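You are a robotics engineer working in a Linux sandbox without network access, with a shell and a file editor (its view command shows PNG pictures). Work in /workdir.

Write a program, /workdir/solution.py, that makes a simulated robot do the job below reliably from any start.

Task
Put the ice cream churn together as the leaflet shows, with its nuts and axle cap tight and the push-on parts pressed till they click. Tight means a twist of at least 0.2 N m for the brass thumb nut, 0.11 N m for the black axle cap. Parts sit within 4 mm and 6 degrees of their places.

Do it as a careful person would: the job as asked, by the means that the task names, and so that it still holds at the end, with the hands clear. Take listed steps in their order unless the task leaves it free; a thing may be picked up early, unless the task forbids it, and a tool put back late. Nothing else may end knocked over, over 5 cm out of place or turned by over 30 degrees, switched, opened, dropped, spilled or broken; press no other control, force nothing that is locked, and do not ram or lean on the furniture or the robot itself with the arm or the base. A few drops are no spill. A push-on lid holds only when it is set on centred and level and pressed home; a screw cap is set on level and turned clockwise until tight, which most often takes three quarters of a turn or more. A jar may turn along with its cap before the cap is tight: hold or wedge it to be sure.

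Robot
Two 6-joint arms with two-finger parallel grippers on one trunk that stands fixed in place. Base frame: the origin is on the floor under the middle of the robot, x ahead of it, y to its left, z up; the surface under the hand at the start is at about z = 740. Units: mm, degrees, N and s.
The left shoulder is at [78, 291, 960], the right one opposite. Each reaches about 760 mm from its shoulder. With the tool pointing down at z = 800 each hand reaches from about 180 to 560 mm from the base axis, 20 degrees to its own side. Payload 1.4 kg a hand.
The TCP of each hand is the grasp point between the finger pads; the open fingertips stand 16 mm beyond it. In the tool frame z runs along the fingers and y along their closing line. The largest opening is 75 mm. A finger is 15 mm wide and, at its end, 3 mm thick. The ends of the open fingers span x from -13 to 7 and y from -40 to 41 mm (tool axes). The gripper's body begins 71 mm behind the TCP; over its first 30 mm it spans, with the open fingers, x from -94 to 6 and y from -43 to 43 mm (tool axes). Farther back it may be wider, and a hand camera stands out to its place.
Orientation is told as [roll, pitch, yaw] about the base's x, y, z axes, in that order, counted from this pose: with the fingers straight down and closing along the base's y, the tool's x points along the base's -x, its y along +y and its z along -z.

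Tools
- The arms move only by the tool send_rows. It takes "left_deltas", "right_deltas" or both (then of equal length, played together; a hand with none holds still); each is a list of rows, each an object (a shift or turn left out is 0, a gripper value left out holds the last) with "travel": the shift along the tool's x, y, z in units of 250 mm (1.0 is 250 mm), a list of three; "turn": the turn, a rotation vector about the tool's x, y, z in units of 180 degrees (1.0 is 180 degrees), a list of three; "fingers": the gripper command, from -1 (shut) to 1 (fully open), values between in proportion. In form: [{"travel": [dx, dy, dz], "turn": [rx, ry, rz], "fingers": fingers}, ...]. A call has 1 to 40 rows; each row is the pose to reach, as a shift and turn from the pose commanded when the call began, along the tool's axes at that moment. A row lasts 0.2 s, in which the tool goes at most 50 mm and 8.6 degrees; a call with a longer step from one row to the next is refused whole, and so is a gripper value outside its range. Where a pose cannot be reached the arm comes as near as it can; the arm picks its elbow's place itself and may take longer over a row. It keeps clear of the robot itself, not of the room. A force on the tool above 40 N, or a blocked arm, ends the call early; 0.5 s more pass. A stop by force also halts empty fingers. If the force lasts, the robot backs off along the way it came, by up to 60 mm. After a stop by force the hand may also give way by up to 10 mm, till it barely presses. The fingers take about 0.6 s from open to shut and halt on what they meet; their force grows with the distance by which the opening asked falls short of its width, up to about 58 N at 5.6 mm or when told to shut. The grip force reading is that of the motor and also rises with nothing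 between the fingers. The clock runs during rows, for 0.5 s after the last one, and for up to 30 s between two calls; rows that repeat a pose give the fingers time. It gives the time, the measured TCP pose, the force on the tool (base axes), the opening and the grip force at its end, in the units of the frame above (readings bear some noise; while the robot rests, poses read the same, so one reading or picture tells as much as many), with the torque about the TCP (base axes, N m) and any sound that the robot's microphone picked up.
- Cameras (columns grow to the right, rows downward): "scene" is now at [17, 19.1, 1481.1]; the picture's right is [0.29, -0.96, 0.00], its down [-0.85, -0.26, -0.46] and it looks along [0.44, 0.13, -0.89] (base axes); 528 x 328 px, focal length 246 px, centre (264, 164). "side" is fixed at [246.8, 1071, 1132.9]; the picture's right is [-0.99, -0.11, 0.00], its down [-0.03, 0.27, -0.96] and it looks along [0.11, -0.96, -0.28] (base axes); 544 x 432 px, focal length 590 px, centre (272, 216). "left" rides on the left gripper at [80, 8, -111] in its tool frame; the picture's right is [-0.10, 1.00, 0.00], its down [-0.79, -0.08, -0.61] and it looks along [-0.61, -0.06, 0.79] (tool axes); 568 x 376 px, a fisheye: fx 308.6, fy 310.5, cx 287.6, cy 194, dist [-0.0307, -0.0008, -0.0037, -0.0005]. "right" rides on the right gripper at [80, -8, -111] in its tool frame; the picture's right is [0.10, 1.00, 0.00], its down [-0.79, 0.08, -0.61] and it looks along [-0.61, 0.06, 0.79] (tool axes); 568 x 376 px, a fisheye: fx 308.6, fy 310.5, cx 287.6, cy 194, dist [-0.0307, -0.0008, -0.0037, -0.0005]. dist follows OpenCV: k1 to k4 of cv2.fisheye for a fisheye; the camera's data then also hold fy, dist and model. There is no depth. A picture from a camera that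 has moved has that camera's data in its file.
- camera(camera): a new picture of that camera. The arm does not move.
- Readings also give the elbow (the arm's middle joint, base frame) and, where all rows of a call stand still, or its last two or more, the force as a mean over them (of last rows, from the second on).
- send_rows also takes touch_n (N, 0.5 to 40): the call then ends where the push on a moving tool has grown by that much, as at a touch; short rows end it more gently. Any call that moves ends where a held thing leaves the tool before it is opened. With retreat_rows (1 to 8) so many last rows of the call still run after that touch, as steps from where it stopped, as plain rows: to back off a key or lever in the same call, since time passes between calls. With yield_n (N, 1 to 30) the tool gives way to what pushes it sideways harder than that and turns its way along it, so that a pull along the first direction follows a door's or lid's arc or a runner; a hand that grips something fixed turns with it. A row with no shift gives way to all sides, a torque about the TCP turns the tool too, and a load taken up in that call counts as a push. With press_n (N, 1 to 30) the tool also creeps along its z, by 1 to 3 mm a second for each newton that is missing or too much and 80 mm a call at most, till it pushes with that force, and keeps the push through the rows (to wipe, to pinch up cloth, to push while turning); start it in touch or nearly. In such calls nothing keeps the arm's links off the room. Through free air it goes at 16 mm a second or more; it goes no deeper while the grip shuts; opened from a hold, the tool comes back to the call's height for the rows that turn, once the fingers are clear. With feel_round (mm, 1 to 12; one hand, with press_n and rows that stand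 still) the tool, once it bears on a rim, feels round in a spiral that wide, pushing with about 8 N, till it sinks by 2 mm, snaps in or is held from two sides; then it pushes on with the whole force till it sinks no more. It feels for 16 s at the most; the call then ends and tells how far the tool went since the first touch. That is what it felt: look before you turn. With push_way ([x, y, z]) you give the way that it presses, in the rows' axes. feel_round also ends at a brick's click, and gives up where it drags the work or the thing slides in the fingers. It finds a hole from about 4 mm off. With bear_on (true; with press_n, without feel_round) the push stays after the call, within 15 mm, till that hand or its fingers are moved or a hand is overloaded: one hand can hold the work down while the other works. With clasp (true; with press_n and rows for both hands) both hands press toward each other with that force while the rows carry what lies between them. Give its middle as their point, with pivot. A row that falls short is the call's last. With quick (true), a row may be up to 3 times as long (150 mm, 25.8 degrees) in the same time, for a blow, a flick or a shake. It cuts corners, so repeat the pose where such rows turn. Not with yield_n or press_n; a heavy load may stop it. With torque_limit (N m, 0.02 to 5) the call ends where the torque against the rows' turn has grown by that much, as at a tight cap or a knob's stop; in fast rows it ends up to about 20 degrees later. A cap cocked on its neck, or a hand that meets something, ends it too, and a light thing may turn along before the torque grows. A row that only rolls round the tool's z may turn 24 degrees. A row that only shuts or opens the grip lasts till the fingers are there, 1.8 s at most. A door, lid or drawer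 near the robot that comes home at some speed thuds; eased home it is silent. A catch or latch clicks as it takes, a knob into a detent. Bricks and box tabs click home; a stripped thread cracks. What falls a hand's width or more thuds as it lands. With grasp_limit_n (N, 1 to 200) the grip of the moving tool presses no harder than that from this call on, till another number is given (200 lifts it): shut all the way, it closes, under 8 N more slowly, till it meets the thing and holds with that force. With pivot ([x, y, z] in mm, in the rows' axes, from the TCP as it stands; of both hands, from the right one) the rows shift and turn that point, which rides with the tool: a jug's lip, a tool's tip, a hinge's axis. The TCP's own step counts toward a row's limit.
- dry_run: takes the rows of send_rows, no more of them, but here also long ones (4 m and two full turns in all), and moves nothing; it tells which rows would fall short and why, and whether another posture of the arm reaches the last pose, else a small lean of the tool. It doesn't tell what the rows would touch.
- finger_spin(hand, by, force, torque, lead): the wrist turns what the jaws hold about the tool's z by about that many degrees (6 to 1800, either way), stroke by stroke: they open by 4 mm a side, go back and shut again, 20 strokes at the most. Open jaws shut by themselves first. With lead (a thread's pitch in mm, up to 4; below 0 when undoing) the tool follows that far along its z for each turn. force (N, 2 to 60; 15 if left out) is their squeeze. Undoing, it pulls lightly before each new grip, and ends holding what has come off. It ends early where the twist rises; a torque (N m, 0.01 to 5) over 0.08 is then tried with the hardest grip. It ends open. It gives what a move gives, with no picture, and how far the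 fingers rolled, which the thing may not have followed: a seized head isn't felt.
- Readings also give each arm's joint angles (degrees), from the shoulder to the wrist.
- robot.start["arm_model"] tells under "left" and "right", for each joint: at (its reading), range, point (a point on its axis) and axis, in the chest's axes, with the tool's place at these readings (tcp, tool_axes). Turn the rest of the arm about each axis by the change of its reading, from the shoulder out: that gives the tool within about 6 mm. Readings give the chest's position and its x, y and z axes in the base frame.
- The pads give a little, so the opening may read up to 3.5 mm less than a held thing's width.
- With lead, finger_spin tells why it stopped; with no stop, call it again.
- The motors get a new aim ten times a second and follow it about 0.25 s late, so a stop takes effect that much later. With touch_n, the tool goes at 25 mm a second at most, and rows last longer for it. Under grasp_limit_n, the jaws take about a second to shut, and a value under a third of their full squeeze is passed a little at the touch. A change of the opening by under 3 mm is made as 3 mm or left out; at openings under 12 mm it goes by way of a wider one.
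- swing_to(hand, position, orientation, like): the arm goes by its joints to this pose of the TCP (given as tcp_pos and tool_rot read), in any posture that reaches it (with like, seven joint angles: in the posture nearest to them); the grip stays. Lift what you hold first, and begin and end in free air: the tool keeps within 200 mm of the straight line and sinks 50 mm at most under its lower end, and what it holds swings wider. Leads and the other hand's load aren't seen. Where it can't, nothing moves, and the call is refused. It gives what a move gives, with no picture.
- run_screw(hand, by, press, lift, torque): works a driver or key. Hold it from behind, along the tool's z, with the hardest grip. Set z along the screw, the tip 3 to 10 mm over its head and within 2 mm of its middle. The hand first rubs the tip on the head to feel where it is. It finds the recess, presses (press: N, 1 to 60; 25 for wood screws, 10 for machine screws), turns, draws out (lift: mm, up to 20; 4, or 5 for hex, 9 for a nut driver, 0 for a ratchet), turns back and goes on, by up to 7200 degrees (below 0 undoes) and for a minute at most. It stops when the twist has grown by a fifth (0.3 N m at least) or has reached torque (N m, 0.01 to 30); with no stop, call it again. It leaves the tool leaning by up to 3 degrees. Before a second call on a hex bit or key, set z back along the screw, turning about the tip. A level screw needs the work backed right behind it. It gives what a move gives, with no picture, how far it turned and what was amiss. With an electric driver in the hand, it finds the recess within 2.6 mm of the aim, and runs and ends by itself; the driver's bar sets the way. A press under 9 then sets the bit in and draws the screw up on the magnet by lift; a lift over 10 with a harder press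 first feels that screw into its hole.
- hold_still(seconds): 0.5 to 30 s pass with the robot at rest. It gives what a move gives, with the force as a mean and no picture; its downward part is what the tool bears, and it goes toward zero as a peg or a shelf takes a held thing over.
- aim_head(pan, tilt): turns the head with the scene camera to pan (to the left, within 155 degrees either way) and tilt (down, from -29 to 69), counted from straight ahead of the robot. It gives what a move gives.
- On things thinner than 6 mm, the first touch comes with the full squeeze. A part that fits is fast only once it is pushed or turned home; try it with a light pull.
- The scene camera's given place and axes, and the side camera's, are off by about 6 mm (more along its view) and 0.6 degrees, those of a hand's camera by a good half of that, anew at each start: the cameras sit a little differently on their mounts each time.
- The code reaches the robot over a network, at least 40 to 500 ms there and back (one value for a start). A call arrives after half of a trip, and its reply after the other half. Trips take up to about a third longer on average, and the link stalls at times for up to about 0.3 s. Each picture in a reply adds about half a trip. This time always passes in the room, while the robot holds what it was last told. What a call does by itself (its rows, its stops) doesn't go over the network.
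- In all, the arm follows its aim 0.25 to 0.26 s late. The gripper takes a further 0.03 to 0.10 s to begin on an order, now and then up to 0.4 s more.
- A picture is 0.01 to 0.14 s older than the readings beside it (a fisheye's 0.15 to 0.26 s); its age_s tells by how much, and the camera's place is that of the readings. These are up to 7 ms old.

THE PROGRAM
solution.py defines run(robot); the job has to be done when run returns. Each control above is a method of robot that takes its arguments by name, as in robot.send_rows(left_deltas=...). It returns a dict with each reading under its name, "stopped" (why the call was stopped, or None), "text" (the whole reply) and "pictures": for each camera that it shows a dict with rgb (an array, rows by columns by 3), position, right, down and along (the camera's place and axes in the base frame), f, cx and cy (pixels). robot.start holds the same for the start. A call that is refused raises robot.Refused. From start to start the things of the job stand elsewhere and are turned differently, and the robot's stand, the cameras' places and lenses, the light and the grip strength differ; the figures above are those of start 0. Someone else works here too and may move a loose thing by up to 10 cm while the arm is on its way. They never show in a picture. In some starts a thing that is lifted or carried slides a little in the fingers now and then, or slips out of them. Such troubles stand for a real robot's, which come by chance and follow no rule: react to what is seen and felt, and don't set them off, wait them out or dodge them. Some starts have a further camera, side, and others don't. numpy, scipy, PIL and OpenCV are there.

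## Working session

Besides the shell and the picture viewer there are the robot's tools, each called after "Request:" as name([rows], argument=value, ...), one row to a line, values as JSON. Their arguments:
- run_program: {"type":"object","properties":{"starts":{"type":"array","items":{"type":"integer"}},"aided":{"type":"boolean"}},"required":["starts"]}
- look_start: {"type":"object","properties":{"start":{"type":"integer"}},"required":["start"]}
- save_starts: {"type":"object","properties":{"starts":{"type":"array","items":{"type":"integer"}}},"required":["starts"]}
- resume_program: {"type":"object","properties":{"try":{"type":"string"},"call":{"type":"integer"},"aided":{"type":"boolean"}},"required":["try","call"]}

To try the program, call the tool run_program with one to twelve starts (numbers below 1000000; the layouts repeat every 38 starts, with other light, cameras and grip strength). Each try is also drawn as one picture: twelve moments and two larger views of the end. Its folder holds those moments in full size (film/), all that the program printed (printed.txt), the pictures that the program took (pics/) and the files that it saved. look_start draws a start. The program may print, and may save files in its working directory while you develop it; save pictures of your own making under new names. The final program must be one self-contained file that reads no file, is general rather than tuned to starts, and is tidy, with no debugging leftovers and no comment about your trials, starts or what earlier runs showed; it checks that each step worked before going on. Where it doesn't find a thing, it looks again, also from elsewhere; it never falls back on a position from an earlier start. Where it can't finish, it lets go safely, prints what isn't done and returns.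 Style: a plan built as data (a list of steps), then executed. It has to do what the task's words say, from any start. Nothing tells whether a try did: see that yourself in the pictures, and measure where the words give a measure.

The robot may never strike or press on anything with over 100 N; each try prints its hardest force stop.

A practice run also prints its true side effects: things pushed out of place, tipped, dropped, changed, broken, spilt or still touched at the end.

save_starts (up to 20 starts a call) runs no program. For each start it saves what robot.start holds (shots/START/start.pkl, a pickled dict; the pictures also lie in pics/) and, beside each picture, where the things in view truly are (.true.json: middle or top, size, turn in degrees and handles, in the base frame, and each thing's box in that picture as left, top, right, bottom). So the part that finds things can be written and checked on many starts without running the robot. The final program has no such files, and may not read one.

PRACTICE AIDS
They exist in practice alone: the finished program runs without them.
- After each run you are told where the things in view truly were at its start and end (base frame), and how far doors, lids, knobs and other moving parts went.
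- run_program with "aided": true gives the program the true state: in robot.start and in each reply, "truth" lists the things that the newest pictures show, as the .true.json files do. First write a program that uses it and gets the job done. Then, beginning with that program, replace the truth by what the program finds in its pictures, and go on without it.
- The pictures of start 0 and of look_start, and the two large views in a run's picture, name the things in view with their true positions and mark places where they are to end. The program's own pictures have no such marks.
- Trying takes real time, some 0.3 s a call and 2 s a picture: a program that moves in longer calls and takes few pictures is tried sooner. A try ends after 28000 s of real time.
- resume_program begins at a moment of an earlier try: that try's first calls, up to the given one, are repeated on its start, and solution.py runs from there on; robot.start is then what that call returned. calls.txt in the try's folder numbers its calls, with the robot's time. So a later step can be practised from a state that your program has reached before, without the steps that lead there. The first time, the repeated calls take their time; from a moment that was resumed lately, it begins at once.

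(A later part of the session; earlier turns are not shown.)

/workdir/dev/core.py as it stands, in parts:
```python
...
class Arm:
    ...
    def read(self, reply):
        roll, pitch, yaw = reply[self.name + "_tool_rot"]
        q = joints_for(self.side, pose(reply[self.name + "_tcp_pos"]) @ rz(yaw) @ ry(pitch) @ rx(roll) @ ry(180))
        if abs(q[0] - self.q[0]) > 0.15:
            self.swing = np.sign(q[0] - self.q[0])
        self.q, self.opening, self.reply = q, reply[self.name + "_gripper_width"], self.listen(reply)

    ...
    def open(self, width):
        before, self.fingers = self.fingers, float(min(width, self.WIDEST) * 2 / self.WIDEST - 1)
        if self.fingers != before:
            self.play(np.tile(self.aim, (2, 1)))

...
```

```bash
cd /workdir && cat dev/hooks.py; cat dev/lg.sh; for s in 224 227; do echo == $s; tail -22 runs/052_start$s/log.txt | cut -c1-220; done
```

```text
import pickle,os,sys,time,io
np.set_printoptions(precision=2,suppress=True,linewidth=200,legacy='1.25')
cv2.setNumThreads(0)
class Spy:
    def __init__(s,robot): s.r=robot; s.n=0; s.start=robot.start; s.Refused=robot.Refused; s.truth=robot.start.get('truth')
    def __getattr__(s,k):
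        f=getattr(s.r,k)
        def g(**kw):
            r=f(**kw); s.n+=1
            if r.get('truth'): s.truth=r['truth']
            return r
        return g
_G=globals()
class _P(pickle.Pickler):
    def persistent_id(s,o):
        if isinstance(o,Spy): return ('robot',)
        if isinstance(o,type) and _G.get(o.__name__) is o: return ('g',o.__name__)
        if isinstance(o,Shape): return ('shape',[k for k,v in SHAPES.items() if v is o][0])
def save(name,room):
    room.calls=room.arms[0].robot.n
    with open(name+'.pkl','wb') as f: _P(f).dump(room)
    print('SAVED',name,'call',room.calls)
def restore(path,robot):
    class U(pickle.Unpickler):
        def persistent_load(s,p): return robot if p[0]=='robot' else _G[p[1]] if p[0]=='g' else SHAPES[p[1]]
    room=U(open(path,'rb')).load()
    if robot: robot.n=room.calls
    return room
_play=Arm.play
def _logplay(s,aims,**kw):
    try: return _play(s,aims,**kw)
    finally:
        r=s.reply
        with open('plays.pkl','ab') as f: pickle.dump(dict(n=s.robot.n,h=s.name,rows=len(aims),aim=s.aim,q=s.q,tool=s.tool,by=[sys._getframe(i).f_code.co_name for i in (1,2,3,4)],opening=s.opening,force=r[s.name+'_contact_force'],moment=r[s.name+'_moment'],text=r['text'],lags=s.lags.copy()),f)
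Arm.play=_logplay
_look=Arm.look
def _loglook(s):
    v=_look(s); v.n=s.robot.n; v.truth=s.robot.truth; return v
Arm.look=_loglook
_adjust=adjust
def adjust(views,things,reaches,others=(),arms=(),**kw):
    r=_adjust(views,things,reaches,others,arms,**kw)
    by=sys._getframe(1).f_code.co_name
    if by!='search' and hasattr(views[0],'n') and not _G.get('OFFLINE'):
        with open('fits.pkl','ab') as f: pickle.dump(dict(by=by,views=[dict(n=v.n,h=v.arm.name,q=v.q,swing=v.swing,opening=v.opening,nudge=v.nudge,truth=v.truth,cal=(v.arm.calibration.given_mount,v.arm.calibration.errors)) for v in views],things=[dict(kind=t.kind,pose=t.pose,holder=t.holder and t.holder.name,fit=t in things,farther=t.farther,match=t.match,prior=(t.expected,t.spread,t.frame)) for t in dict.fromkeys([*things,*others])]),f)
    return r
def truth(robot,*words):
    for t in robot.truth or []:
        if any(t['name'].endswith(w) for w in words): print('   T',t['name'],t['centre'],t['yaw'],t['tilt'],t['foot_top_z'])
def sync(room,run,n):
    f=open(f'/workdir/runs/{run}/plays.pkl','rb'); robot=room.arms[0].robot; robot.n=n
    try:
        while 1:
            e=pickle.load(f)
            for a in room.arms:
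                if e['n']<=n and e['h']==a.name: a.aim=e['aim']; a.lags=e['lags']
    except EOFError: pass
    for a in room.arms: a.read(robot.start)
#!/bin/bash
# lg.sh RUN_START FROM TO [extra grep -v pattern]
awk -v a=$2 -v b=$3 '$1>=a && $1<=b' /workdir/runs/${1/_/_start}/log.txt | grep -v -E "${4:-search |stroke|bear |lower|  follow}" | sed -e "s/\['.*'persist', /[/" | cut -c1-${W:-175}
== 224
 990  1794    search grip 0.22 [ 733. -249.  754.] 87
 990  1794    search grip 0.11 [ 730. -247.  760.] 15
 990  1794    search grip 0.24 [ 735. -248.  754.] 88
 990  1794  inspect grip (733.4 -248.9 754.2 y-114 t88.3 m0.34) T(734 -248 751 y-114 t89)
 990  1794  plan right cost 5.8 hold (0, 0, 20) tilt 40 direct
1000  1815  hold grip (733.6 -249.0 753.8 y-115 t89.1 m0.37) T(734 -248 751 y-114 t89) lock 0.36 off [ 2.58 -1.64  0.69] 22.0
1002  1817  picked [ 3.4 -0.2  1.2  0.8  0.1  1.1] far 2.7 m 0.55
1002  1817 == fit grip cpu 116
1005  1824  approach grip (457.3 -13.2 952.3 y-148 t1.4 m0.51) T(458 -13 951 y-85 t0) drift [ 0.5  0.8 -0.6 -0.   0.1  0. ] q [18. 42. 66. 66. 48. 89.]
1006  1826   lower 9.0 [-0.7 -0.4  9.4 -0.2]
1013  1839     follow [ 0.4  0.2  0.2 -0.8  3.  -1.3] m 0.60
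1013  1839   poke aim [ 0.1 -0.1  0. ] got [ -1.   -2.6 -11.8   0.3] tilt 2.4 m 0.60/0.50 T(452 -11 928 y-84 t1)
1014  1841    bear 4 [450.6 -12.1 908.5] [-1.5, 0.5, 4.8] 21.8
1015  1843    bear 7 [450.2 -12.9 906.8] [-1.1, -0.6, 8.7] 21.8
1016  1845       said ['heard: snap']
1016  1845    bear 10 [450.3 -13.1 905. ] [2.4, 0.6, 10.9] 21.8
1016  1845  straighten T(429 11 910 y44 t2)
1018  1848     follow [-0.2 -0.1 -0.1  0.9 -2.3  1.4] m 0.56
1022  1859  straightened grip (460.2 -0.0 929.1 y-148 t2.2 m0.56) T(461 1 927 y-84 t1)
1022  1859  release grip (460.2 -0.0 929.1 y-148 t2.2 m0.56) T(461 1 927 y-84 t1)
1032  1873  churn 0.39 pail (389.4 -0.1 814.7 y60 t0.1 m0.54) T(390 0 815 y-120 t0) grip (460.8 0.0 927.6 y-148 t0.3 m0.65) T(461 0 927 y-84 t1)
1033  1879 END cpu 120
== 227
1026  2005 == 11 grip cpu 144
1026  2005  plan right cost 5.6 hold (0, 0, 20) tilt 40 direct
1032  2019    search grip 0.23 [388. -96. 760.] 88
1032  2019    search grip 0.11 [387. -92. 757.] 27
1032  2019    search grip 0.22 [388. -97. 761.] 84
1032  2019  inspect grip (387.8 -96.1 759.3 y0 t89.3 m0.38) T(390 -96 760 y2 t88)
1032  2019  plan right cost 6.7 hold (0, 0, 20) tilt 40 direct
1038  2031  hold grip (387.9 -96.0 759.2 y0 t89.2 m0.41) T(389 -96 759 y2 t88) lock 0.40 off [-0.59 -0.68  0.51] 21.8
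1040  2033  picked [-0.8 -0.   0.4  0.5 -0.1  0.8] far 1.7 m 0.32
1040  2033 == fit grip cpu 146
1043  2041  approach grip (326.6 152.8 955.9 y70 t0.5 m0.38) T(328 153 955 y127 t2) drift [ 1.2 -0.4  0.5 -0.1  0.1 -0. ] q [ 78.  46.  56.  65. 129. -97.]
1044  2043   lower 9.0 [-1.4  1.5  6.  -0. ]
1052  2061   poke aim [-0.1 -0.   0. ] got [ -0.1   4.5 -13.9  -0. ] tilt 2.1 m 0.48/0.45 T(319 154 928 y128 t1)
1053  2064    bear 4 [316.7 154.  908.3] [0.2, 2.4, 6.2] 21.8
1054  2066    bear 7 [315.4 154.8 906.6] [-0.3, 1.7, 8.8] 21.8
1055  2068       said ['heard: snap']
1055  2068    bear 10 [314.4 155.  904.3] [-0.8, -1.5, 11.8] 21.8
1055  2068  straighten T(335 126 910 y-150 t2)
1061  2081  straightened grip (316.0 152.2 927.5 y70 t1.2 m0.47) T(317 152 927 y127 t2)
1061  2081  release grip (316.0 152.2 927.5 y70 t1.2 m0.47) T(317 152 927 y127 t2)
1071  2098  churn 0.37 pail (378.4 120.8 815.8 y-146 t0.0 m0.49) T(380 121 815 y34 t0) grip (316.6 153.4 928.5 y70 t0.1 m0.41) T(318 153 927 y128 t2)
1073  2106 END cpu 151
```

```bash
cd /workdir/dev && cat > t95.py <<'EOF'
import re,glob,numpy as np
np.set_printoptions(precision=1,suppress=True)
num=r'(-?[\d.]+)'
for f in sorted(glob.glob('/workdir/runs/0[345]*/log.txt')):
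    L=open(f).read().split('\n')
    a=[l for l in L if 'straightened grip' in l]; b=[l for l in L if ' churn ' in l and ' grip (' in l]
    s=[l for l in L if ' straighten ' in l]
    if not a or not b or 'T(' not in b[-1]: continue
    try:
        P=[np.array(m,float) for m in re.findall(r'\(%s %s %s y%s'%((num,)*4),b[-1])]; A=[np.array(m,float) for m in re.findall(r'\(%s %s %s y%s'%((num,)*4),a[-1])]
        pe,pt,ge,gt=P; ae,at=A
    except Exception as e: print(f,e); continue
    pt[3]+=180*round((pe[3]-pt[3])/180)
    def rel(g,p):
        c,s=np.cos(np.radians(p[3])),np.sin(np.radians(p[3])); r=(g[:2]-p[:2])@np.array([[c,-s],[s,c]])
        return r*np.sign(r[0])-[36,-60]
    print(f.split('/')[3],'calls',int(a[-1].split()[0])-int(s[-1].split()[0]),'held est',rel(ae,pe),'true',rel(at,pt),'| end est',rel(ge,pe),'true',rel(gt,pt))
EOF
python3 t95.py | tail -60; cd ..; grep -n "^def locate_churn" -A32 src/*.py | cut -d- -f3-; grep -n "^def draw_near" -A45 src/*.py | cut -d- -f3-
```

```text
036_start13 calls 6 held est [ 0.4 -0.4] true [ 3.9 -1.6] | end est [ 2.7 -2. ] true [ 3.9 -1.6]
036_start22 calls 5 held est [-0.5 -1. ] true [-0.6 -2.1] | end est [-2. -2.] true [-0.6 -2.1]
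036_start3 calls 6 held est [-1.6 -0.3] true [-1.8 -0.4] | end est [-1.4 -0.9] true [-1.8 -0.4]
036_start34 calls 6 held est [ 1.2 -1. ] true [ 1.  -0.6] | end est [ 1.3 -0.7] true [ 1.9 -0.2]
036_start54 calls 6 held est [ 1.9 -2.6] true [ 1.7 -2.5] | end est [ 2.6 -1.7] true [ 2.7 -2.7]
036_start55 calls 6 held est [2.6 0.6] true [-0.5 -1.7] | end est [ 1.1 -1.6] true [-0.5 -1.7]
036_start56 calls 6 held est [ 1.4 -1.1] true [ 2.1 -0.3] | end est [ 1.9 -0.6] true [ 2.1 -0.3]
036_start58 calls 6 held est [1.5 0.8] true [-0.3 -0. ] | end est [0.6 0.2] true [-0.3 -0. ]
036_start59 calls 6 held est [-1.2 -0.3] true [-1.5 -1.6] | end est [-1.7 -2.2] true [-2.2 -2.3]
036_start61 calls 6 held est [ 3.2 -2.6] true [ 7.1 -2.5] | end est [ 6.8 -2. ] true [ 7.7 -1.7]
037_start63 calls 6 held est [ 2.5 -0.2] true [ 2.9 -0.4] | end est [ 3.4 -0. ] true [ 2.9 -0.4]
037_start64 calls 6 held est [-0.5 -0.3] true [-0.8 -0.5] | end est [-0.7 -0.8] true [-1.6  0.1]
037_start67 calls 4 held est [-0.2 -2.2] true [3.  0.1] | end est [ 2.5 -0.9] true [3.  0.1]
037_start70 calls 6 held est [ 3.9 -0.8] true [5.6 0.4] | end est [ 5.6 -0.5] true [ 6.1 -0.5]
037_start71 calls 2 held est [-0.8  0. ] true [-1.9  0.7] | end est [-1.3 -0.8] true [-2.2 -1.3]
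037_start73 calls 6 held est [ 4.4 -2. ] true [ 3.1 -1.8] | end est [ 4.7 -1.5] true [ 3.1 -1.8]
037_start81 calls 6 held est [ 0.  -2.4] true [-1.1 -1.9] | end est [ 0.1 -1.9] true [-1.1 -1.9]
037_start82 calls 6 held est [3.5 0.3] true [ 2.  -0.8] | end est [ 2.2 -0.9] true [ 2.  -0.8]
037_start84 calls 6 held est [-1.2 -3.6] true [-1.1 -0.9] | end est [-1.5 -1.6] true [-0.3 -1.5]
037_start85 calls 6 held est [3.3 0.5] true [ 1.1 -0.3] | end est [2.2 0.5] true [ 1.1 -0.3]
037_start87 calls 5 held est [-0.5 -0. ] true [ 1.3 -2.1] | end est [-0.1 -1.2] true [ 1.3 -2.1]
037_start88 calls 6 held est [-2.5  0.8] true [-2.4  0.5] | end est [-2.3 -0. ] true [-1.6 -0.2]
038_start100 calls 6 held est [ 0.3 -1.4] true [1.  0.3] | end est [ 0.2 -0.6] true [ 0.5 -0.5]
038_start104 calls 5 held est [-0.4  1.4] true [-0.7  0.6] | end est [-0.4  0.6] true [-0.2 -0.3]
038_start112 calls 7 held est [-0.7 -1.9] true [-0.8 -0.8] | end est [-0.9 -2.1] true [-1.  -2.2]
038_start113 calls 6 held est [-3.1 -0.2] true [-2.  -1.4] | end est [-2.5 -0.6] true [-2.  -1.4]
038_start116 calls 5 held est [-1.  -1.2] true [-0.2 -0.4] | end est [ 0.6 -1.1] true [ 1.1 -1. ]
038_start117 calls 6 held est [-0.5 -0.9] true [ 1.1 -0.3] | end est [ 0.7 -0.8] true [ 2.  -0.7]
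038_start118 calls 6 held est [-2.2 -1.1] true [-2.  -1.4] | end est [-1.4 -1. ] true [-1.1 -2. ]
038_start76 calls 6 held est [-0.1 -2.2] true [ 1.1 -0.7] | end est [ 0.7 -1.3] true [ 1.1 -0.7]
038_start77 calls 6 held est [-2.6  0.5] true [-3.6 -0.6] | end est [-3.2 -1.2] true [-2.6 -1. ]
038_start90 calls 3 held est [ 0.3 -2.6] true [ 0.6 -1. ] | end est [-0.5 -1.9] true [ 0.6 -1. ]
038_start91 calls 6 held est [ 1.2 -2.1] true [1.3 0.5] | end est [ 2.1 -0.7] true [1.3 0.5]
038_start95 calls 6 held est [ 1.7 -2. ] true [-0.5 -1.3] | end est [ 0.8 -1.4] true [-0.5 -1.3]
040_start201 calls 6 held est [-1.7 -2.7] true [ 1.1 -1.8] | end est [-0.5 -2.3] true [ 1.1 -1.8]
040_start207 calls 2 held est [0.9 0.6] true [-0.9  1.1] | end est [-0.5 -0.4] true [-1.5  0.3]
043_start207 calls 5 held est [-1.2  1. ] true [-2.7 -1.3] | end est [-2.6 -1.1] true [-2.7 -1.3]
045_start120 calls 6 held est [ 3.5 -0. ] true [1.7 0.4] | end est [ 1.8 -0.8] true [1.7 0.4]
045_start121 calls 5 held est [-0.4 -1. ] true [-1.5 -0.2] | end est [-0.5 -1.4] true [-1.1 -1.1]
045_start122 calls 6 held est [-2.4 -4.9] true [-0.3 -1.4] | end est [-0.5 -2.3] true [-0.3 -2.9]
045_start123 calls 6 held est [-1.7 -0.6] true [-2.4  0.2] | end est [-3.4 -0.5] true [-2.4  0.2]
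045_start125 calls 6 held est [ 1.1 -1.4] true [ 1.9 -2.3] | end est [ 2.3 -1.4] true [ 1.9 -2.3]
045_start126 calls 5 held est [-0.  -0.1] true [0.  1.2] | end est [0.  0.2] true [-0.6  0.4]
045_start127 calls 6 held est [-1.  -0.5] true [ 1.2 -1.5] | end est [ 1.6 -1.3] true [ 1.4 -2.5]
045_start128 calls 6 held est [-0.8 -1. ] true [-0.7 -1.7] | end est [-1.1 -1.5] true [-1.5 -2.3]
045_start129 calls 6 held est [ 1.3 -4.2] true [ 1.  -0.6] | end est [ 3.4 -2. ] true [ 1.5 -1.5]
045_start130 calls 6 held est [-1.  -2.2] true [-1.1 -0.7] | end est [-1.  -0.2] true [-1.1 -0.7]
045_start131 calls 6 held est [-0.7  0.2] true [-2.7 -1.3] | end est [-2.  -1.1] true [-2.7 -1.3]
052_start224 calls 6 held est [-0.5 -1.3] true [ 0.4 -1. ] | end est [-0.2 -1.8] true [-0.5 -1.5]
052_start225 calls 6 held est [ 3.2 -2.1] true [ 2.8 -0.8] | end est [ 3.9 -1.1] true [ 2.8 -0.8]
052_start226 calls 6 held est [-1.1 -0.8] true [ 0.1 -0.2] | end est [ 0.1 -1. ] true [ 0.1 -0.2]
052_start227 calls 6 held est [-1.8 -0.9] true [-1.1 -0.9] | end est [-3.  -1.6] true [-2.5 -1.2]
052_start228 calls 6 held est [ 0.8 -0.6] true [3. 0.] | end est [ 3.1 -0.1] true [3. 1.]
052_start229 calls 6 held est [-2.1  0.1] true [-0.3 -1.9] | end est [ 0.2 -1.9] true [-0.3 -1.9]
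052_start230 calls 6 held est [ 0.9 -0.9] true [ 0.3 -1.1] | end est [-0.4 -0.9] true [-0.1 -0.1]
052_start231 calls 6 held est [ 0.4 -1.1] true [-1.5 -1.4] | end est [ 0.2 -1.6] true [-0.6 -1.8]
052_start232 calls 6 held est [-0.2 -2.4] true [ 2.  -0.8] | end est [ 1.3 -1.6] true [ 1.4 -1.6]
052_start233 calls 6 held est [-1.   0.1] true [-1.1  0.3] | end est [-1.4 -0.2] true [-2.  -0.1]
052_start234 calls 6 held est [ 3.5 -1. ] true [ 1.5 -0.6] | end est [ 1.3 -1.7] true [ 0.9 -1.4]
052_start235 calls 6 held est [-0.9  0.2] true [-1.1 -1.1] | end est [-0.3 -0.7] true [-1.1 -1.1]
src/k_handle.py:17:def locate_churn(room, pail, views, reach):
    """Measures all that is mounted, after a search if the pail has been moved. Tells whether it is there."""
    def locked():
        if np.median([lock_on(view, room.churn, room.things) for view in views]) > 0.28:
            return True
        for view in views:
            view.place(np.zeros(6))
        return False

    if not locked():
        shift = find_churn(Chart(views, pail.middle - reach, pail.middle + reach), room.churn)
        room.shift_churn(shift)
        if not locked():
            room.shift_churn(inv(shift))
            return False
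    for view in views:
        view.scatter = View.SCATTER
    for reaches in (2,), (3, 2, 1.5):
        respin(views, room.churn, room.things, 50)
        for thing in room.churn:
            if thing.kind in SPINNING:
                respin(views, [thing], room.things, PERIODS[thing.kind])
            place = thing.step.seats(room)[0] if thing.step else level(pail.pose, TABLE)
            thing.expect(pose(origin(place)) @ rz(heading(axis(thing.pose, 0))), SEATED)
        adjust(views, room.churn, reaches, room.things)
    return True


def seek_out(room, arm, thing, like, locate):
    """Finds a thing near where it was last seen and returns close views of it, or None.
    Where it has gone, looks again from farther off."""
    extra = 0
    room.make_way(arm)
src/k_handle.py:245:def draw_near(room):
    """Drags the pail to where the hands can work on it, if it stands badly."""
    pail = room.mounted("pail")
    if norm(pail.middle - room.workplace) > 25 and (goal := better_pail_place(room)) is not None:
        if arm := plan_grasp(room, pail, pail.pose, goal[None], 20, room.arms).arm:
            drag(room, arm, pail, goal)
    room.workplace = pail.middle


def drag(room, arm, pail, goal):
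    start, views = pail.middle, inspect_churn(room, arm)
    grasp = plan_grasp(room, pail, pail.pose, goal[None], 20, [arm])
    if norm(pail.middle - start) > 10 or not grasp.arm:
        raise Trouble("the pail has moved")
    take_hold(room, pail, grasp, views)
    tool = inv(pail.pose) @ arm.tool
    goal[2, 3] = pail.pose[2, 3]
    arm.lead(arm.joints(pail.pose @ twist(np.linspace(0, untwist(inv(pail.pose) @ goal), 12)[1:]) @ tool), 0.12)
    for _ in range(4):
        if norm(origin(arm.tool @ inv(tool)) - origin(goal)) > 10:
            arm.glide(arm.aim + 0.6 * (arm.joints(goal @ tool) - arm.q), 0.1)
    room.shift_churn(level(arm.tool @ inv(tool), TABLE) @ inv(level(pail.pose, TABLE)))
    release(room, arm)
    inspect_churn(room, arm)
```

```bash
cd /workdir && cat src/g_arm.py
```

```text
# ---------------------------------------------------------------- moving an arm

WEIGHTS = {"can": 1.6, "dasher": 0.5, "lid": 0.5, "bridge": 1.0}


class Trouble(Exception):
    """A step did not go as planned."""


# The other two come up where a search or a fit is left with nothing to work on.
MISHAPS = (Trouble, ValueError, IndexError)


class Arm:
    """Drives one arm by its joints, making up for their softness and friction.

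    `held` is the part in its fingers, and `pushed` the push-on part that it last brought to the churn.
    """

    STIFFNESS = np.radians([80, 80, 80, 10, 10, 10])
    FRICTION = np.array([0.25, 0.8, 0.45, 0.45, 0.4, 0.4])
    PARKED = np.array([-45, -15, 110, 80, 90, 0.0])
    SHOULDER = np.eye(6)[1]
    WIDEST = 75.0

    def __init__(self, robot, name, pair):
        self.robot, self.name, self.side, self.pair = robot, name, SIDES[name], pair
        self.q, self.swing, self.fingers, self.held, self.pushed = np.zeros(6), 0, 1.0, None, None
        self.base = np.array([60, 300 * self.side])
        self.read(robot.start)
        self.aim, self.drift = self.q, np.eye(4)
        self.lags = np.outer([-1, 1], self.FRICTION)
        picture = self.lens = robot.start["pictures"].get(name) or self.picture()
        u, _, v = np.linalg.svd(np.transpose([picture["right"], picture["down"], picture["along"]]))
        self.calibration = Calibration(self.side, inv(links(self.side, self.q)[-1]) @ pose(picture["position"], u @ v))

    def read(self, reply):
        roll, pitch, yaw = reply[self.name + "_tool_rot"]
        q = joints_for(self.side, pose(reply[self.name + "_tcp_pos"]) @ rz(yaw) @ ry(pitch) @ rx(roll) @ ry(180))
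        if abs(q[0] - self.q[0]) > 0.15:
            self.swing = np.sign(q[0] - self.q[0])
        self.q, self.opening, self.reply = q, reply[self.name + "_gripper_width"], self.listen(reply)

    def listen(self, reply):
        """A click, whenever it comes, tells that the push-on part is home."""
        if any(word in reply["text"].partition("heard:")[2] for word in ("snap", "click")):
            for arm in self.pair:
                if arm.pushed:
                    arm.pushed.mounted = True
        return reply

    @property
    def tool(self):
        """The tool's true pose; `drift` is what the last picture showed it to be off the calibration."""
        return self.drift @ self.calibration.tool(self.q, self.swing)

    def joints(self, tool):
        """What the motors read at a tool pose. Where the arm falls just short of it, the hand leans outward."""
        tool = inv(self.drift) @ tool
        outward = pose(origin(tool)) @ rz(heading(origin(tool)[..., :2] - self.base))
        q = self.calibration.joints(tool, self.swing)
        for lean in ry(-np.arange(0.5, 6, 0.5)):
            if not (bent := q[..., 2:3] > 29).all():
                q = np.where(bent, q, self.calibration.joints(outward @ lean @ inv(outward) @ tool, self.swing))
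        return q

    def margin(self, tools, rise=0):
        """Degrees to the nearest end of a joint's range, at these tool poses and `rise` above them.
        The elbow's last degrees count little, since they add little to the reach."""
        q = np.array([self.calibration.rough_joints(at(z=z) @ tools) for z in {0, rise}])
        return np.fmin(joint_margin(q), 1 + (q[..., 2] - 13.8) ** 2 / 130).min(0)

    def picture(self):
        return self.listen(self.robot.camera(camera=self.name))["pictures"][self.name]

    def look(self):
        return View(self, self.picture())

    def steer_by(self, view):
        self.drift = view.tool @ inv(self.calibration.tool(view.q, view.swing))

    def play(self, aims, **options):
        """Sends one row for each set of joint aims."""
        batch = 10 if options.get("quick") else 20
        for some in np.split(aims, range(batch, len(aims) - 1, batch)):
            steps = untwist(inv(links(self.side, self.aim)[-1]) @ links(self.side, some)[-1])
            rows = [{"travel": list(s[:3] / 250), "turn": list(s[3:] / 180), "fingers": self.fingers} for s in steps]
            try:
                self.read(self.robot.send_rows(**{self.name + "_deltas": rows}, **options))
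            except self.robot.Refused as refusal:
                raise Trouble(f"a move was refused: {refusal}") from refusal
            self.aim = some[-1]
            if self.reply["stopped"] or "out of reach" in self.reply["text"]:
                why = self.reply["stopped"] or "out of reach"
                for arm in self.pair:
                    arm.rebase(self.reply)
                raise Trouble(f"the {self.name} arm was stopped: {why}")

    def rebase(self, reply):
        """Sets the aim to where the arm stands, since a stop of either arm changes the aims of both."""
        with contextlib.suppress(self.robot.Refused):
            self.read(reply)
            self.aim = self.q
            self.read(self.robot.swing_to(hand=self.name, position=reply[self.name + "_tcp_pos"],
                                          orientation=reply[self.name + "_tool_rot"]))

    def glide(self, aims, speed=1.0, rest=1):
        """Leads the aim through these joint angles at a share of the full speed, then rests some rows."""
        if np.isnan(aims).any():
            raise Trouble("a pose is out of reach")
        aims = np.vstack([self.aim, np.clip(aims, JOINT_RANGE[:, 0] + 0.3, JOINT_RANGE[:, 1] - 0.3)])
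        fine = np.vstack([np.linspace(a, b, 12, endpoint=False) for a, b in zip(aims, aims[1:])] + [aims[-1]])
        tools = links(self.side, fine)[-1]
        steps = untwist(inv(tools[:-1]) @ tools[1:])
        gone = np.r_[0, np.cumsum(np.maximum(norm(steps[:, :3]) / 45, norm(steps[:, 3:]) / 8))] / speed
        marks = np.linspace(0, gone[-1], int(gone[-1]) + 2)[1:]
        self.play(np.transpose([np.interp(np.r_[marks, [gone[-1]] * rest], gone, j) for j in fine.T]), quick=speed > 1)

    def lag(self, way):
        """How far the aim has to lead each joint to move it that way (-1, 0 or 1)."""
        lag = self.lags.mean(0) + way * (self.lags[1] - self.lags[0]) / 2
        if self.held:
            lag = lag + self.effort(apply(self.tool, self.held.middle), WEIGHTS.get(self.held.kind, 0.15) * UP)
        return lag

    def lead(self, postures, speed=1.0, rest=1, effort=0):
        """Takes the joints through these postures."""
        postures = np.vstack([self.q, postures])
        leads = self.lag(np.sign(np.diff(postures, axis=0))) + effort
        self.glide(np.stack([postures[:-1] + leads, postures[1:] + leads], 1).reshape(-1, 6), speed, rest)

    def move(self, postures, speed=1.0, rest=1):
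        """Moves through free air, and learns how far the joints trail their aims."""
        before, goal = np.vstack([self.q, postures])[-2:]
        self.lead(postures, speed, rest)
        for lags, way in zip(self.lags, (-1, 1)):
            lags += 0.6 * np.clip(goal - self.q, -0.3, 0.3) * (np.sign(goal - before) == way)

    def line(self, tool):
        """Postures along the straight line to a pose."""
        way = untwist(inv(self.tool) @ tool)
        return self.joints(self.tool @ twist(np.linspace(0, way, int(norm(way) / 12) + 2)[1:]))

    def slide(self, tool, speed=0.3, rest=1):
        self.lead(self.line(tool), speed, rest)

    def settle(self, tool, point, within, raised=0.0, tries=6):
        """Brings a point of the tool frame exactly to where this pose has it, but for `raised`
        degrees of the shoulder. The stiff joints stay where they stick once they are near."""
        lift = raised * self.SHOULDER
        for _ in range(tries):
            off = self.joints(tool) - self.q - lift
            off[abs(off) < [0.25, 0.15, 0.25, 0.5, 0.5, 0.25]] = 0
            spots = apply(self.drift @ self.calibration.tool(self.q + lift + off + np.eye(3, 6, 3) * [[1], [1], [0]],
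                                                             np.sign(off[0]) or self.swing), point)[:, :2]
            slopes, miss = (spots[:2] - spots[2]).T, apply(tool, point)[:2] - spots[2]
            if norm(miss) < within and not off.any():
                break
            trim = np.linalg.solve(slopes.T @ slopes + 0.3 * np.eye(2), slopes.T @ miss)
            off[3:5] += trim * (abs(trim) > within / 8)
            self.move(self.q + off, 0.03)

    def effort(self, point, force, moment=np.zeros(3)):
        """How far the aim has to lead the joints for a force at a point and a moment."""
        return joint_torques(self.side, links(self.side, self.q), point, force, moment) / self.STIFFNESS

    def bear(self, force):
        """Presses what it holds straight down, and eases off in all other directions."""
        effort = self.effort(apply(self.tool, origin(self.held.pose)), -force * UP)
        self.glide(self.q + self.lag(np.clip(2 * effort, -1, 1)) + effort, 0.1, 2)

    def relax(self, rest=1):
        self.glide(self.q + self.lag(0), 0.2, rest)

    def open(self, width):
        before, self.fingers = self.fingers, float(min(width, self.WIDEST) * 2 / self.WIDEST - 1)
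        if self.fingers != before:
            self.play(np.tile(self.aim, (2, 1)))

    def shut(self, force):
        self.fingers = -1.0
        self.play(np.tile(self.aim, (6, 1)), grasp_limit_n=force)


def hand_balls(opening):
    """Balls (x, y, z, radius) in the tool frame that cover fingers, gripper and camera."""
    balls = []
    for z, back, thick, count in [(13, -4.5, 3, 4), (8, -9, 4, 4), (2, -14, 5, 5), (-6, -20, 6.5, 5), (-16, -27, 9, 5),
                                  (-28, -35, 14, 4), (-42, -47, 20, 4), (-58, -68, 26, 4)]:
        balls += [(x, sign * (opening + thick) / 2, z, thick / 2)
                  for x in np.linspace(back, 7 - thick / 2, count) for sign in (-1, 1)]
    balls += [(x, y, -80, 17) for x in (-80, -56, -32, -8) for y in (-40, -20, 0, 20, 40)]
    balls += [(-44, 0, z, 42) for z in (-115, -150, -185)]
    return np.array(balls + [(x, 0, -122, 10) for x in (10, 35, 60)] + [(87, y, -120, 16) for y in (-9, 9)])
```

```bash
cd /workdir && cat src/j_grasp.py; cat dev/main.py
```

```text
# ---------------------------------------------------------------- choosing grasps

PAD = np.array([-0.5, 0, 9])
ROUND, ACROSS = tuple(range(0, 360, 15)), (0, 180)


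@dataclass(frozen=True)
class Hold:
    """A way to hold a part: where the pads' ends meet it, how wide it is there, and the grip force."""
    point: tuple
    width: float
    force: float = 50
    yaws: tuple = ROUND
    tilts: range = range(-50, 55, 5)
    around: tuple = (0,)
    cost: float = 0
    roll: float = 0

    @property
    def slack(self):
        """How much wider a part is to fingers that meet it askew."""
        return round(12 * abs(np.sin(np.radians(2 * self.roll))))

    def met(self, opening):
        return max(self.width - 4, 1) < opening < self.width + self.slack + 3

    def tool(self, yaw, tilt):
        """The tool's pose in the part's frame. A tilted finger holds higher, since its corner dips."""
        return (pose(self.point) @ rx(self.roll) @ at(z=4 * abs(np.sin(np.radians(tilt))))
                @ rz(yaw) @ ry(180 - tilt) @ pose(-PAD))


HOLDS = {
    "pail": [Hold((0, 73.3, 99), 9, 58, ACROSS, range(0, 60, 5), ROUND)],
    "can": [Hold((0, 40.5, 91), 4, 50, ACROSS, range(0, 60, 5), ROUND),
            Hold((0, 40.5, 95), 4, 58, ACROSS, range(55, 75, 5), ROUND, cost=1)],
    "dasher": [Hold((0, 0, 79), 14), Hold((0, 0, 112), 8, tilts=range(0, 85, 5), cost=0.5)],
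    "lid": [Hold((0, 0, 16.5), 26)],
    "bridge": [Hold((x, 0, 8.5), 54, yaws=ACROSS, cost=abs(x - 10) / 40) for x in (-10, 10, 25, 50)]
    + [Hold((36, 0, 22), 8, 58, cost=1)],
    "nut": [Hold((0, 0, 9), 26), Hold((0, 0, 13), 26, cost=0.7),
            Hold((0, 0, 11), 26, tilts=range(-130, 135, 10), cost=4, roll=180)],
    "large gear": [Hold((0, 0, 18), 20.6)],
    "small gear": [Hold((0, 0, 7.6), 24), Hold((0, 0, 4), 24, tilts=range(-130, 135, 10), cost=4)],
    "cover": [Hold((x, 0, 12), 60, 35, ACROSS, cost=abs(x) / 20) for x in (-15, 0, 15)],
    "crank": [Hold((0, 0, 7.6), 28, yaws=tuple(yaw for yaw in ROUND if abs(wrap(yaw, 180)) <= 30)),
              Hold((60, 0, 18.5), 7.6, 58, (90, 270), range(-130, 135, 5), cost=12)],
    "cap": [Hold((0, 0, 8), 23.6), Hold((0, 0, 7), 23.6, tilts=range(-130, 135, 10), cost=4, roll=180)],
    "grip": [Hold((0, 0, 20), 23, tilts=range(-90, 150, 5)), Hold((0, 0, 8), 22, tilts=range(30, 150, 5), cost=1),
             Hold((0, 0, 19), 38, 20, ACROSS, range(1), range(0, 360, 3), cost=4, roll=90)]
    + [Hold((0, 0, 19), width, 30, ACROSS, range(-150, 155, 4), range(0, 360, 4), cost=7, roll=roll)
       for width, roll in ((23, 33), (38, 70), (38, 55))],
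}


@dataclass
class Grasp:
    """`tool` is the tool's pose in the part's frame; `ends` are the poses that the part may be taken to."""
    cost: float = np.inf
    arm: Arm = None
    hold: Hold = None
    tool: np.ndarray = None
    ends: np.ndarray = None

    def __lt__(self, other):
        return self.cost < other.cost


@cache
def hold_poses(kind, hold):
    """The tool's poses in the part's frame in which the open hand clears the part."""
    around, yaw, tilt = grid(hold.around, hold.yaws, hold.tilts)
    tools = rz(around) @ hold.tool(yaw, tilt)
    balls = hand_balls(hold.width + hold.slack + 10)
    return tools[(SHAPES[kind].distance(apply(tools, balls[:, :3])) - balls[:, 3]).min(1) > 1.5]


def strain(arm, tools, rise):
    """How awkward it is to be at these tool poses and `rise` above them; infinite where it can't be done."""
    margin = arm.margin(tools, rise)
    return np.where(margin > 2, 6 / np.maximum(margin, 1), np.inf) + (angle(axis(tools), -UP) / 40) ** 2


def crowding(room, arm, tools, opening, spare):
    gap = room.clearance(arm, tools, opening, (*spare, "table"), load=False)
    return np.where(gap > 0.5, 3 / np.clip(gap, 0.5, 8), np.inf)


def scraping(room, tools, hold):
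    """How near the closing fingertips would come to the blue board, and most of all to its rim."""
    gone = np.outer((-1, 1), (hold.width + hold.slack) / 2 + np.arange(-1, 12, 3)).ravel()
    tips = apply(tools, np.array([(x, y, z) for x, z in ((6, 15), (-5, 15), (-14, 2)) for y in gone]))
    floor = np.maximum(BOARD + 1 - tips[..., 2], 0) * (room.board_around(tips) > 0)
    rim = np.maximum(4 - SHAPES["board"].distance(apply(inv(room.board), tips)), 0)
    return floor.max(-1) + rim.max(-1) ** 2 / 3


def blindness(room, tools):
    """How badly the camera would see the churn: past the fingers, or from too low an angle."""
    behind = dot(axis(tools, 0)[..., :2], (origin(tools) - room.mounted("pail").middle)[..., :2])
    low = angle(2 * axis(tools, 0) - 3 * axis(tools), UP) - 45
    return np.clip(behind / 90, 0, 1) + (np.maximum(low, 0) / 22) ** 2


def cheapest(costs, surcharge, batch=40, rounds=12):
    """Cost and index of the best choice, working out the slow surcharge only where it can matter."""
    order, best = np.argsort(costs)[:batch * rounds], (np.inf, 0)
    for some in np.split(order, range(batch, len(order), batch)):
        some = some[costs[some] < best[0] - 0.5]
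        if len(some):
            best = min(best, *zip(costs[some] + surcharge(some), some))
    return best


def plan_grasp(room, thing, start, ends, rise, arms):
    """The best grasp to take a part from its start to one of the ends, coming from `rise` above it.
    After each miss, chance has more of a say."""
    best, moving = Grasp(), room.churn if thing.mounted else [thing]
    for arm, hold in itertools.product(arms, HOLDS[thing.kind]):
        if hold.cost > best.cost or hold.slack and ends[0, 2, 2] > 0.7:
            continue
        tools, opening = hold_poses(thing.kind, hold), hold.width + hold.slack + 16
        first = hold.cost + np.maximum(strain(arm, start @ tools, 12), strain(arm, start @ tools @ at(z=-32), 0))
        first += scraping(room, start @ tools, hold) + room.rng.uniform(0, 2 * thing.misses, len(tools))
        for back in (0, 32):
            tools, first = tools[first < np.inf], first[first < np.inf]
            if len(tools):
                first += crowding(room, arm, start @ tools @ at(z=-back), opening, [thing]) / 2
        tools, first = tools[first < np.inf], first[first < np.inf]
        if len(tools):
            lasts = (ends @ tools[:, None]).reshape(-1, 4, 4)
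            cost, choice = cheapest(np.repeat(first, len(ends)) + 2 * strain(arm, lasts, rise) + blindness(room, lasts),
                                    lambda some: crowding(room, arm, lasts[some], hold.width + 8, moving))
            best = min(best, Grasp(cost, arm, hold, tools[choice // len(ends)], ends))
    return best


def resting(kind, rests):
    """Poses of a part that rests these ways up on the table, with its middle over the origin."""
    rests = rests @ pose(-SHAPES[kind].centre)
    return at(z=TABLE - apply(rests, SHAPES[kind].hull)[..., 2].min(-1)) @ rests


def free_spots(room, thing, more=0):
    """Shifts to places on the table or the blue board where a part can wait: those within easiest
    reach of either arm and of both, and some more."""
    spots = room.spots[::5, ::5].reshape(-1, 3)
    spots = spots + np.outer(room.board_around(spots) > 0, (BOARD - TABLE) * UP)
    reach = norm(thing.shape.hull[:, :2] - thing.shape.centre[:2]).max()
    gaps = [other.distance(spots + z * UP) for other in room.others(thing) for z in (BOARD + 5, BOARD + 115)]
    gap = np.min([spots[:, 1] - WALL, *gaps], 0) - reach
    free = np.minimum(np.maximum(room.bare_around(spots), room.board_around(spots)) - reach, gap) > 25
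    spots, gap = spots[free], gap[free]
    if not len(spots):
        return spots
    far = np.array([abs(norm(spots[:, :2] - arm.base) - 400) + np.maximum(130 - gap, 0) for arm in room.arms])
    return spots[np.unique([*far.argmin(1), far.max(0).argmin(), *room.rng.integers(len(spots), size=more)])]


def plan_move(room, thing, seats, rise, arms):
    """The grasp that takes a part to its seat or, where that is awkward, to a place from where it is easy. A small
    part that is turned up on the way is let go a little short of its rest, to keep the hand off the table."""
    best = direct = plan_grasp(room, thing, thing.pose, seats, rise, arms)
    least = direct.cost - 1
    if least < 6.5:
        return best
    period, lean = PERIODS[thing.kind], angle(axis(thing.pose), UP)
    short = 22 * (lean > 60 and thing.shape.radius < 18)
    rests, alike = rz(np.arange(0, 360 if short else period, 45)), rz(np.arange(0, 360, 15 if period < 90 else period))
    if lean > 45:
        rests = np.concatenate([rests, *[rz(ROUND[::3]) @ rest for rest in RESTS[thing.kind][1:]]])
    for spot, rest in itertools.product(pose(free_spots(room, thing)), rests):
        onward = plan_grasp(room, thing, spot @ resting(thing.kind, rest), seats, rise, room.arms).cost
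        if onward < least:
            ends = resting(thing.kind, rest @ rx(short * (lean - angle(axis(rest), UP) > 60)) @ alike)
            first = plan_grasp(room, thing, thing.pose, spot @ ends, 15, arms)
            if first.cost / 2 + onward < least:
                best, least = first, first.cost / 2 + onward
    return best


def pail_trouble(room, places):
    """How hard it would be to work on the pail at these poses."""
    loose, cost = [thing for thing in room.things if not thing.mounted and not thing.step], 0
    for arm in room.arms:
        out = origin(places)[..., :2] - arm.base
        crosswise = np.sin(np.radians(heading(out) - heading(axis(places, 0)))) ** 2
        share = sum(np.sign(thing.middle[1]) == arm.side for thing in loose if thing.kind in HOLDS) / 8
        cost = cost + share * (np.maximum(norm(out) - 420, 0) / 50) ** 2 * (1 + crosswise)
    for thing in loose:
        gap = norm(origin(places)[..., None, :2] - apply(thing.pose, thing.shape.hull[::9])[:, :2]).min(-1)
        cost = cost + (np.maximum(165 - gap, 0) / 35) ** 2
    return cost + (np.maximum(300 - origin(places)[..., 0], 0) / 30) ** 2


def better_pail_place(room):
    """A pose to which the pail is worth dragging across the bare table, or None."""
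    start = level(room.mounted("pail").pose)
    shifts = np.c_[*grid(range(-200, 50, 10), range(-200, 200, 10), 0)]
    ways = origin(start) + np.linspace(0 * shifts, shifts, 8)
    room_left = [room.bare_around(ways) - 85]
    room_left += [thing.distance(ways + 15 * UP) - (115 if thing.shape.radius > 60 else 85)
                  for thing in room.others(*room.churn)]
    shifts = shifts[np.all([left >= np.minimum(left[0] - 1, 0) for left in room_left], (0, 1))]
    which, spin = grid(range(len(shifts)), range(-60, 61, 15))
    places = pose(shifts[which]) @ start @ rz(spin)
    costs = pail_trouble(room, places) + norm(shifts[which]) / 80 + abs(spin) / 90
    return places[costs.argmin()] if costs.min() < pail_trouble(room, start) - 1.5 else None


def plan_stroke(room, thing, place):
    """The arm, and the tool's poses every 3 degrees in the part's frame, for the best clockwise stroke."""
    hold, best = HOLDS[thing.kind][0], (0, None, None)
    for arm, tilt in itertools.product(room.arms, range(-10, 55, 5)):
        tools = hold.tool(np.arange(540, 0, -3), tilt)
        good = arm.margin(place @ tools, 30) > 6
        if good.any():
            good[good] = crowding(room, arm, place @ tools[good], hold.width + 12, [thing]) < np.inf
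        for ok, run in itertools.groupby(range(len(tools)), good.__getitem__):
            run = list(run)
            run = run[max(len(run) - 61, 0) // 2:][:61]
            if ok and len(run) > 6 and len(run) / (1 + abs(tilt) / 30) > best[0]:
                best = len(run) / (1 + abs(tilt) / 30), arm, tools[run]
    if not best[0]:
        raise Trouble(f"no hand can turn the {thing.kind}")
    return best[1:]
import traceback
_S={}
def log(*a):
    r=_S['robot']
    with open('log.txt','a') as f: print('%4d %5.0f'%(r.n,r.t),*a,file=f)
def tr(kind,near=None):
    w={'can':'cream can','lid':'can lid','large gear':'yellow gear','small gear':'orange gear','crank':'green crank'}.get(kind,kind)
    L=[t for t in _S['robot'].truth or [] if t['name'].endswith(w)]
    if near is not None: L=sorted(L,key=lambda t:norm(np.array(t['centre'])-near))[:1]
    return ' '.join('T(%d %d %d y%d t%d)'%(*t['centre'],t['yaw'],t['tilt']) for t in L)
def world(th): return th.holder.tool@th.pose if th.holder else th.pose
def desc(th):
    p=world(th); m=apply(p,th.shape.centre)
    return '%s (%.1f %.1f %.1f y%.0f t%.1f m%.2f) %s'%(th.kind,*m,heading(axis(p,0)),angle(axis(p),UP),th.match,tr(th.kind,m))
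def odd(r): return [l for l in r['text'].split('\n') if not l.startswith(('left_','right_','time','chest','left joints','right joints','head','camera','picture'))]
class Spy:
    def __init__(s,robot): s.r=robot; s.n=0; s.start=robot.start; s.Refused=robot.Refused; s.truth=robot.start.get('truth'); s.t=0
    def __getattr__(s,k):
        f=getattr(s.r,k)
        def g(**kw):
            r=f(**kw); s.n+=1; s.t=r.get('time',s.t)
            if r.get('truth'): s.truth=r['truth']
            o=[l for l in odd(r) if k!='camera' or 'heard' in l]
            if o: log('      said',str(o)[:200])
            return r
        return g
def wrap_(owner,name,before=None,after=None):
    f=getattr(owner,name) if owner else _G[name]
    def g(*a,**k):
        if before: before(*a,**k)
        r=f(*a,**k)
        if after: after(r,*a,**k)
        return r
    setattr(owner,name,g) if owner else _G.__setitem__(name,g)
def _gr(g): return 'none' if not g.arm else '%s cost %.1f hold %s tilt %.0f'%(g.arm.name,g.cost,g.hold.point,angle(axis(g.tool),-UP))
def _save(name,room):
    room.calls=_S['robot'].n
    with open('s%d.pkl'%room.calls,'wb') as f: _P(f).dump(room)
    log('==',name,'cpu %.0f'%time.process_time())
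wrap_(None,'survey',None,lambda r,room:[log('  ',desc(t)) for t in room.things])
wrap_(None,'carry_out',lambda room,step,part:_save('%d %s'%(PLAN.index(step),step.part),room))
wrap_(None,'recover',lambda room:log(' recover'))
wrap_(None,'plan_move',None,lambda g,room,th,seats,*a:log(' plan',_gr(g),'direct' if g.ends is seats else g.arm and 'relay %s'%origin(g.ends[0])))
wrap_(None,'inspect',None,lambda r,room,arm,th,*a:log(' inspect',desc(th)))
wrap_(None,'inspect_churn',None,lambda r,room,arm:log(' churn %.2f'%_S['lock'],*[desc(t) for t in room.churn if t.kind=='pail' or t is _S.get('part')]))
wrap_(None,'take_hold',None,lambda r,room,th,g,v:log(' hold',desc(th),'lock %.2f'%_S['lock'],'off',apply(inv(g.arm.tool)@th.pose@g.tool,PAD)-PAD,g.arm.opening))
wrap_(None,'pick',None,lambda r,room,th,g,v:log(' picked',untwist(inv(g.tool@pose(PAD))@inv(inv(g.tool))@th.pose@g.tool@pose(PAD)).round(1),'far %.1f m %.2f'%(th.farther,th.match)))
wrap_(None,'release',lambda room,arm:log(' release',arm.held and desc(arm.held)))
wrap_(None,'better_pail_place',None,lambda r,room:r is None or log(' drag to',origin(r),heading(axis(r,0)).round()))
def _f0(room,th,v): _S['p']=th.pose
def _f1(r,room,th,v):
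    d=untwist(inv(_S['p']@th.frame)@th.pose@th.frame)
    if norm(d[:3])>.5 or norm(d[3:])>1.5: log('    follow',d.round(1),'m %.2f'%th.match)
wrap_(None,'follow',_f0,_f1)
def _run0(s): _S['part']=s.part; _save('fit '+s.part.kind,s.room)
wrap_(Fitting,'run',_run0)
wrap_(Fitting,'approach',None,lambda r,s,p:log(' approach',desc(s.part),'drift',untwist(inv(s.arm.calibration.tool(s.arm.q,s.arm.swing))@s.arm.tool).round(1),'q',s.arm.q.round()))
wrap_(Fitting,'entries',lambda s,g:_S.update(gate=s.place(g)))
wrap_(Fitting,'poke',None,lambda r,s,p,*a:log('  poke aim',untwist(inv(_S['gate'])@p)[[0,1,5]].round(1),'got',s.offset(_S['gate']).round(1),'tilt %.1f m %.2f/%.2f'%(angle(axis(world(s.part)),UP),s.part.match,_S['lock']),tr(s.part.kind,origin(p))))
wrap_(Fitting,'lower',None,lambda r,s,p,h:log('  lower',h,s.offset(p).round(1)))
wrap_(Arm,'bear',None,lambda r,s,f:f!=2.5 and log('   bear',f,origin(world(s.held)).round(1),s.reply[s.name+'_contact_force'],s.opening))
def _st0(s): _S['k']=len(s.twists)
wrap_(Screwing,'stroke',_st0,lambda r,s:log('  stroke',s.part.turned,r,s.arm.opening,' '.join('%d'%(100*t) for t in s.twists[_S['k']:]),tr(s.part.kind,origin(s.seat)),tr('pail')))
wrap_(Screwing,'run',lambda s:log(' screw',s.arm.name,len(s.tools),angle(axis(s.tools[0]),-UP).round()))
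wrap_(None,'search',None,lambda r,c,k,*a:log('   search',k,'%.2f'%r.match,r.middle.round(),round(angle(axis(r.pose),UP))))
wrap_(None,'lock_on',None,lambda r,*a:_S.update(lock=r))
wrap_(None,'survey_again',lambda room,T:log(' survey again'),lambda r,room,T:[log('  ',t in r,desc(t)) for t in T])
wrap_(Fitting,'straighten',lambda s,g:log(' straighten',tr('crank')),lambda r,s,g:log(' straightened',desc(s.part)))
wrap_(None,'calibrate_by_details',None,lambda r,arms,v:_S.update(arms=arms))
wrap_(None,'survey',None,lambda r,room:[log('   cal',a.calibration.errors.round(1)) for a in room.arms])
def _cap(*a):
    if _S['robot'].t>LIMIT or _S.get('troubles',0)>MAXT: raise SystemExit('dev limit')
wrap_(Arm,'look',_cap)
LIMIT,MAXT=3600,12
def _ti(s,*a):
    Exception.__init__(s,*a); _S['troubles']=_S.get('troubles',0)+1; log('!! trouble',*a,[f.name for f in traceback.extract_stack()[-9:-1] if f.name!='g'])
Trouble.__init__=_ti
MISHAPS=(Trouble,)
_run=run
def run(robot):
    robot=_S['robot']=Spy(robot)
    if RESUME:
        path=RESUME
        def Room_(robot):
            room=restore(path,robot)
            for a in room.arms: a.read(robot.start)
            for t in room.things: t.__dict__.setdefault('home',t.pose)
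            if 'FIX' in _G: FIX(room,robot)
            return room
        _G['survey']=lambda room:None; room=Room_(robot); keep=Room
        class Fake:
            def __new__(c,robot): _G['Room']=keep; return room
        _G['Room']=Fake; del PLAN[:len(room.churn)-1]
    try: _run(robot)
    except BaseException: log(traceback.format_exc()); print(traceback.format_exc()[-60:])
    log('END cpu %.0f'%time.process_time())
RESUME=None
```

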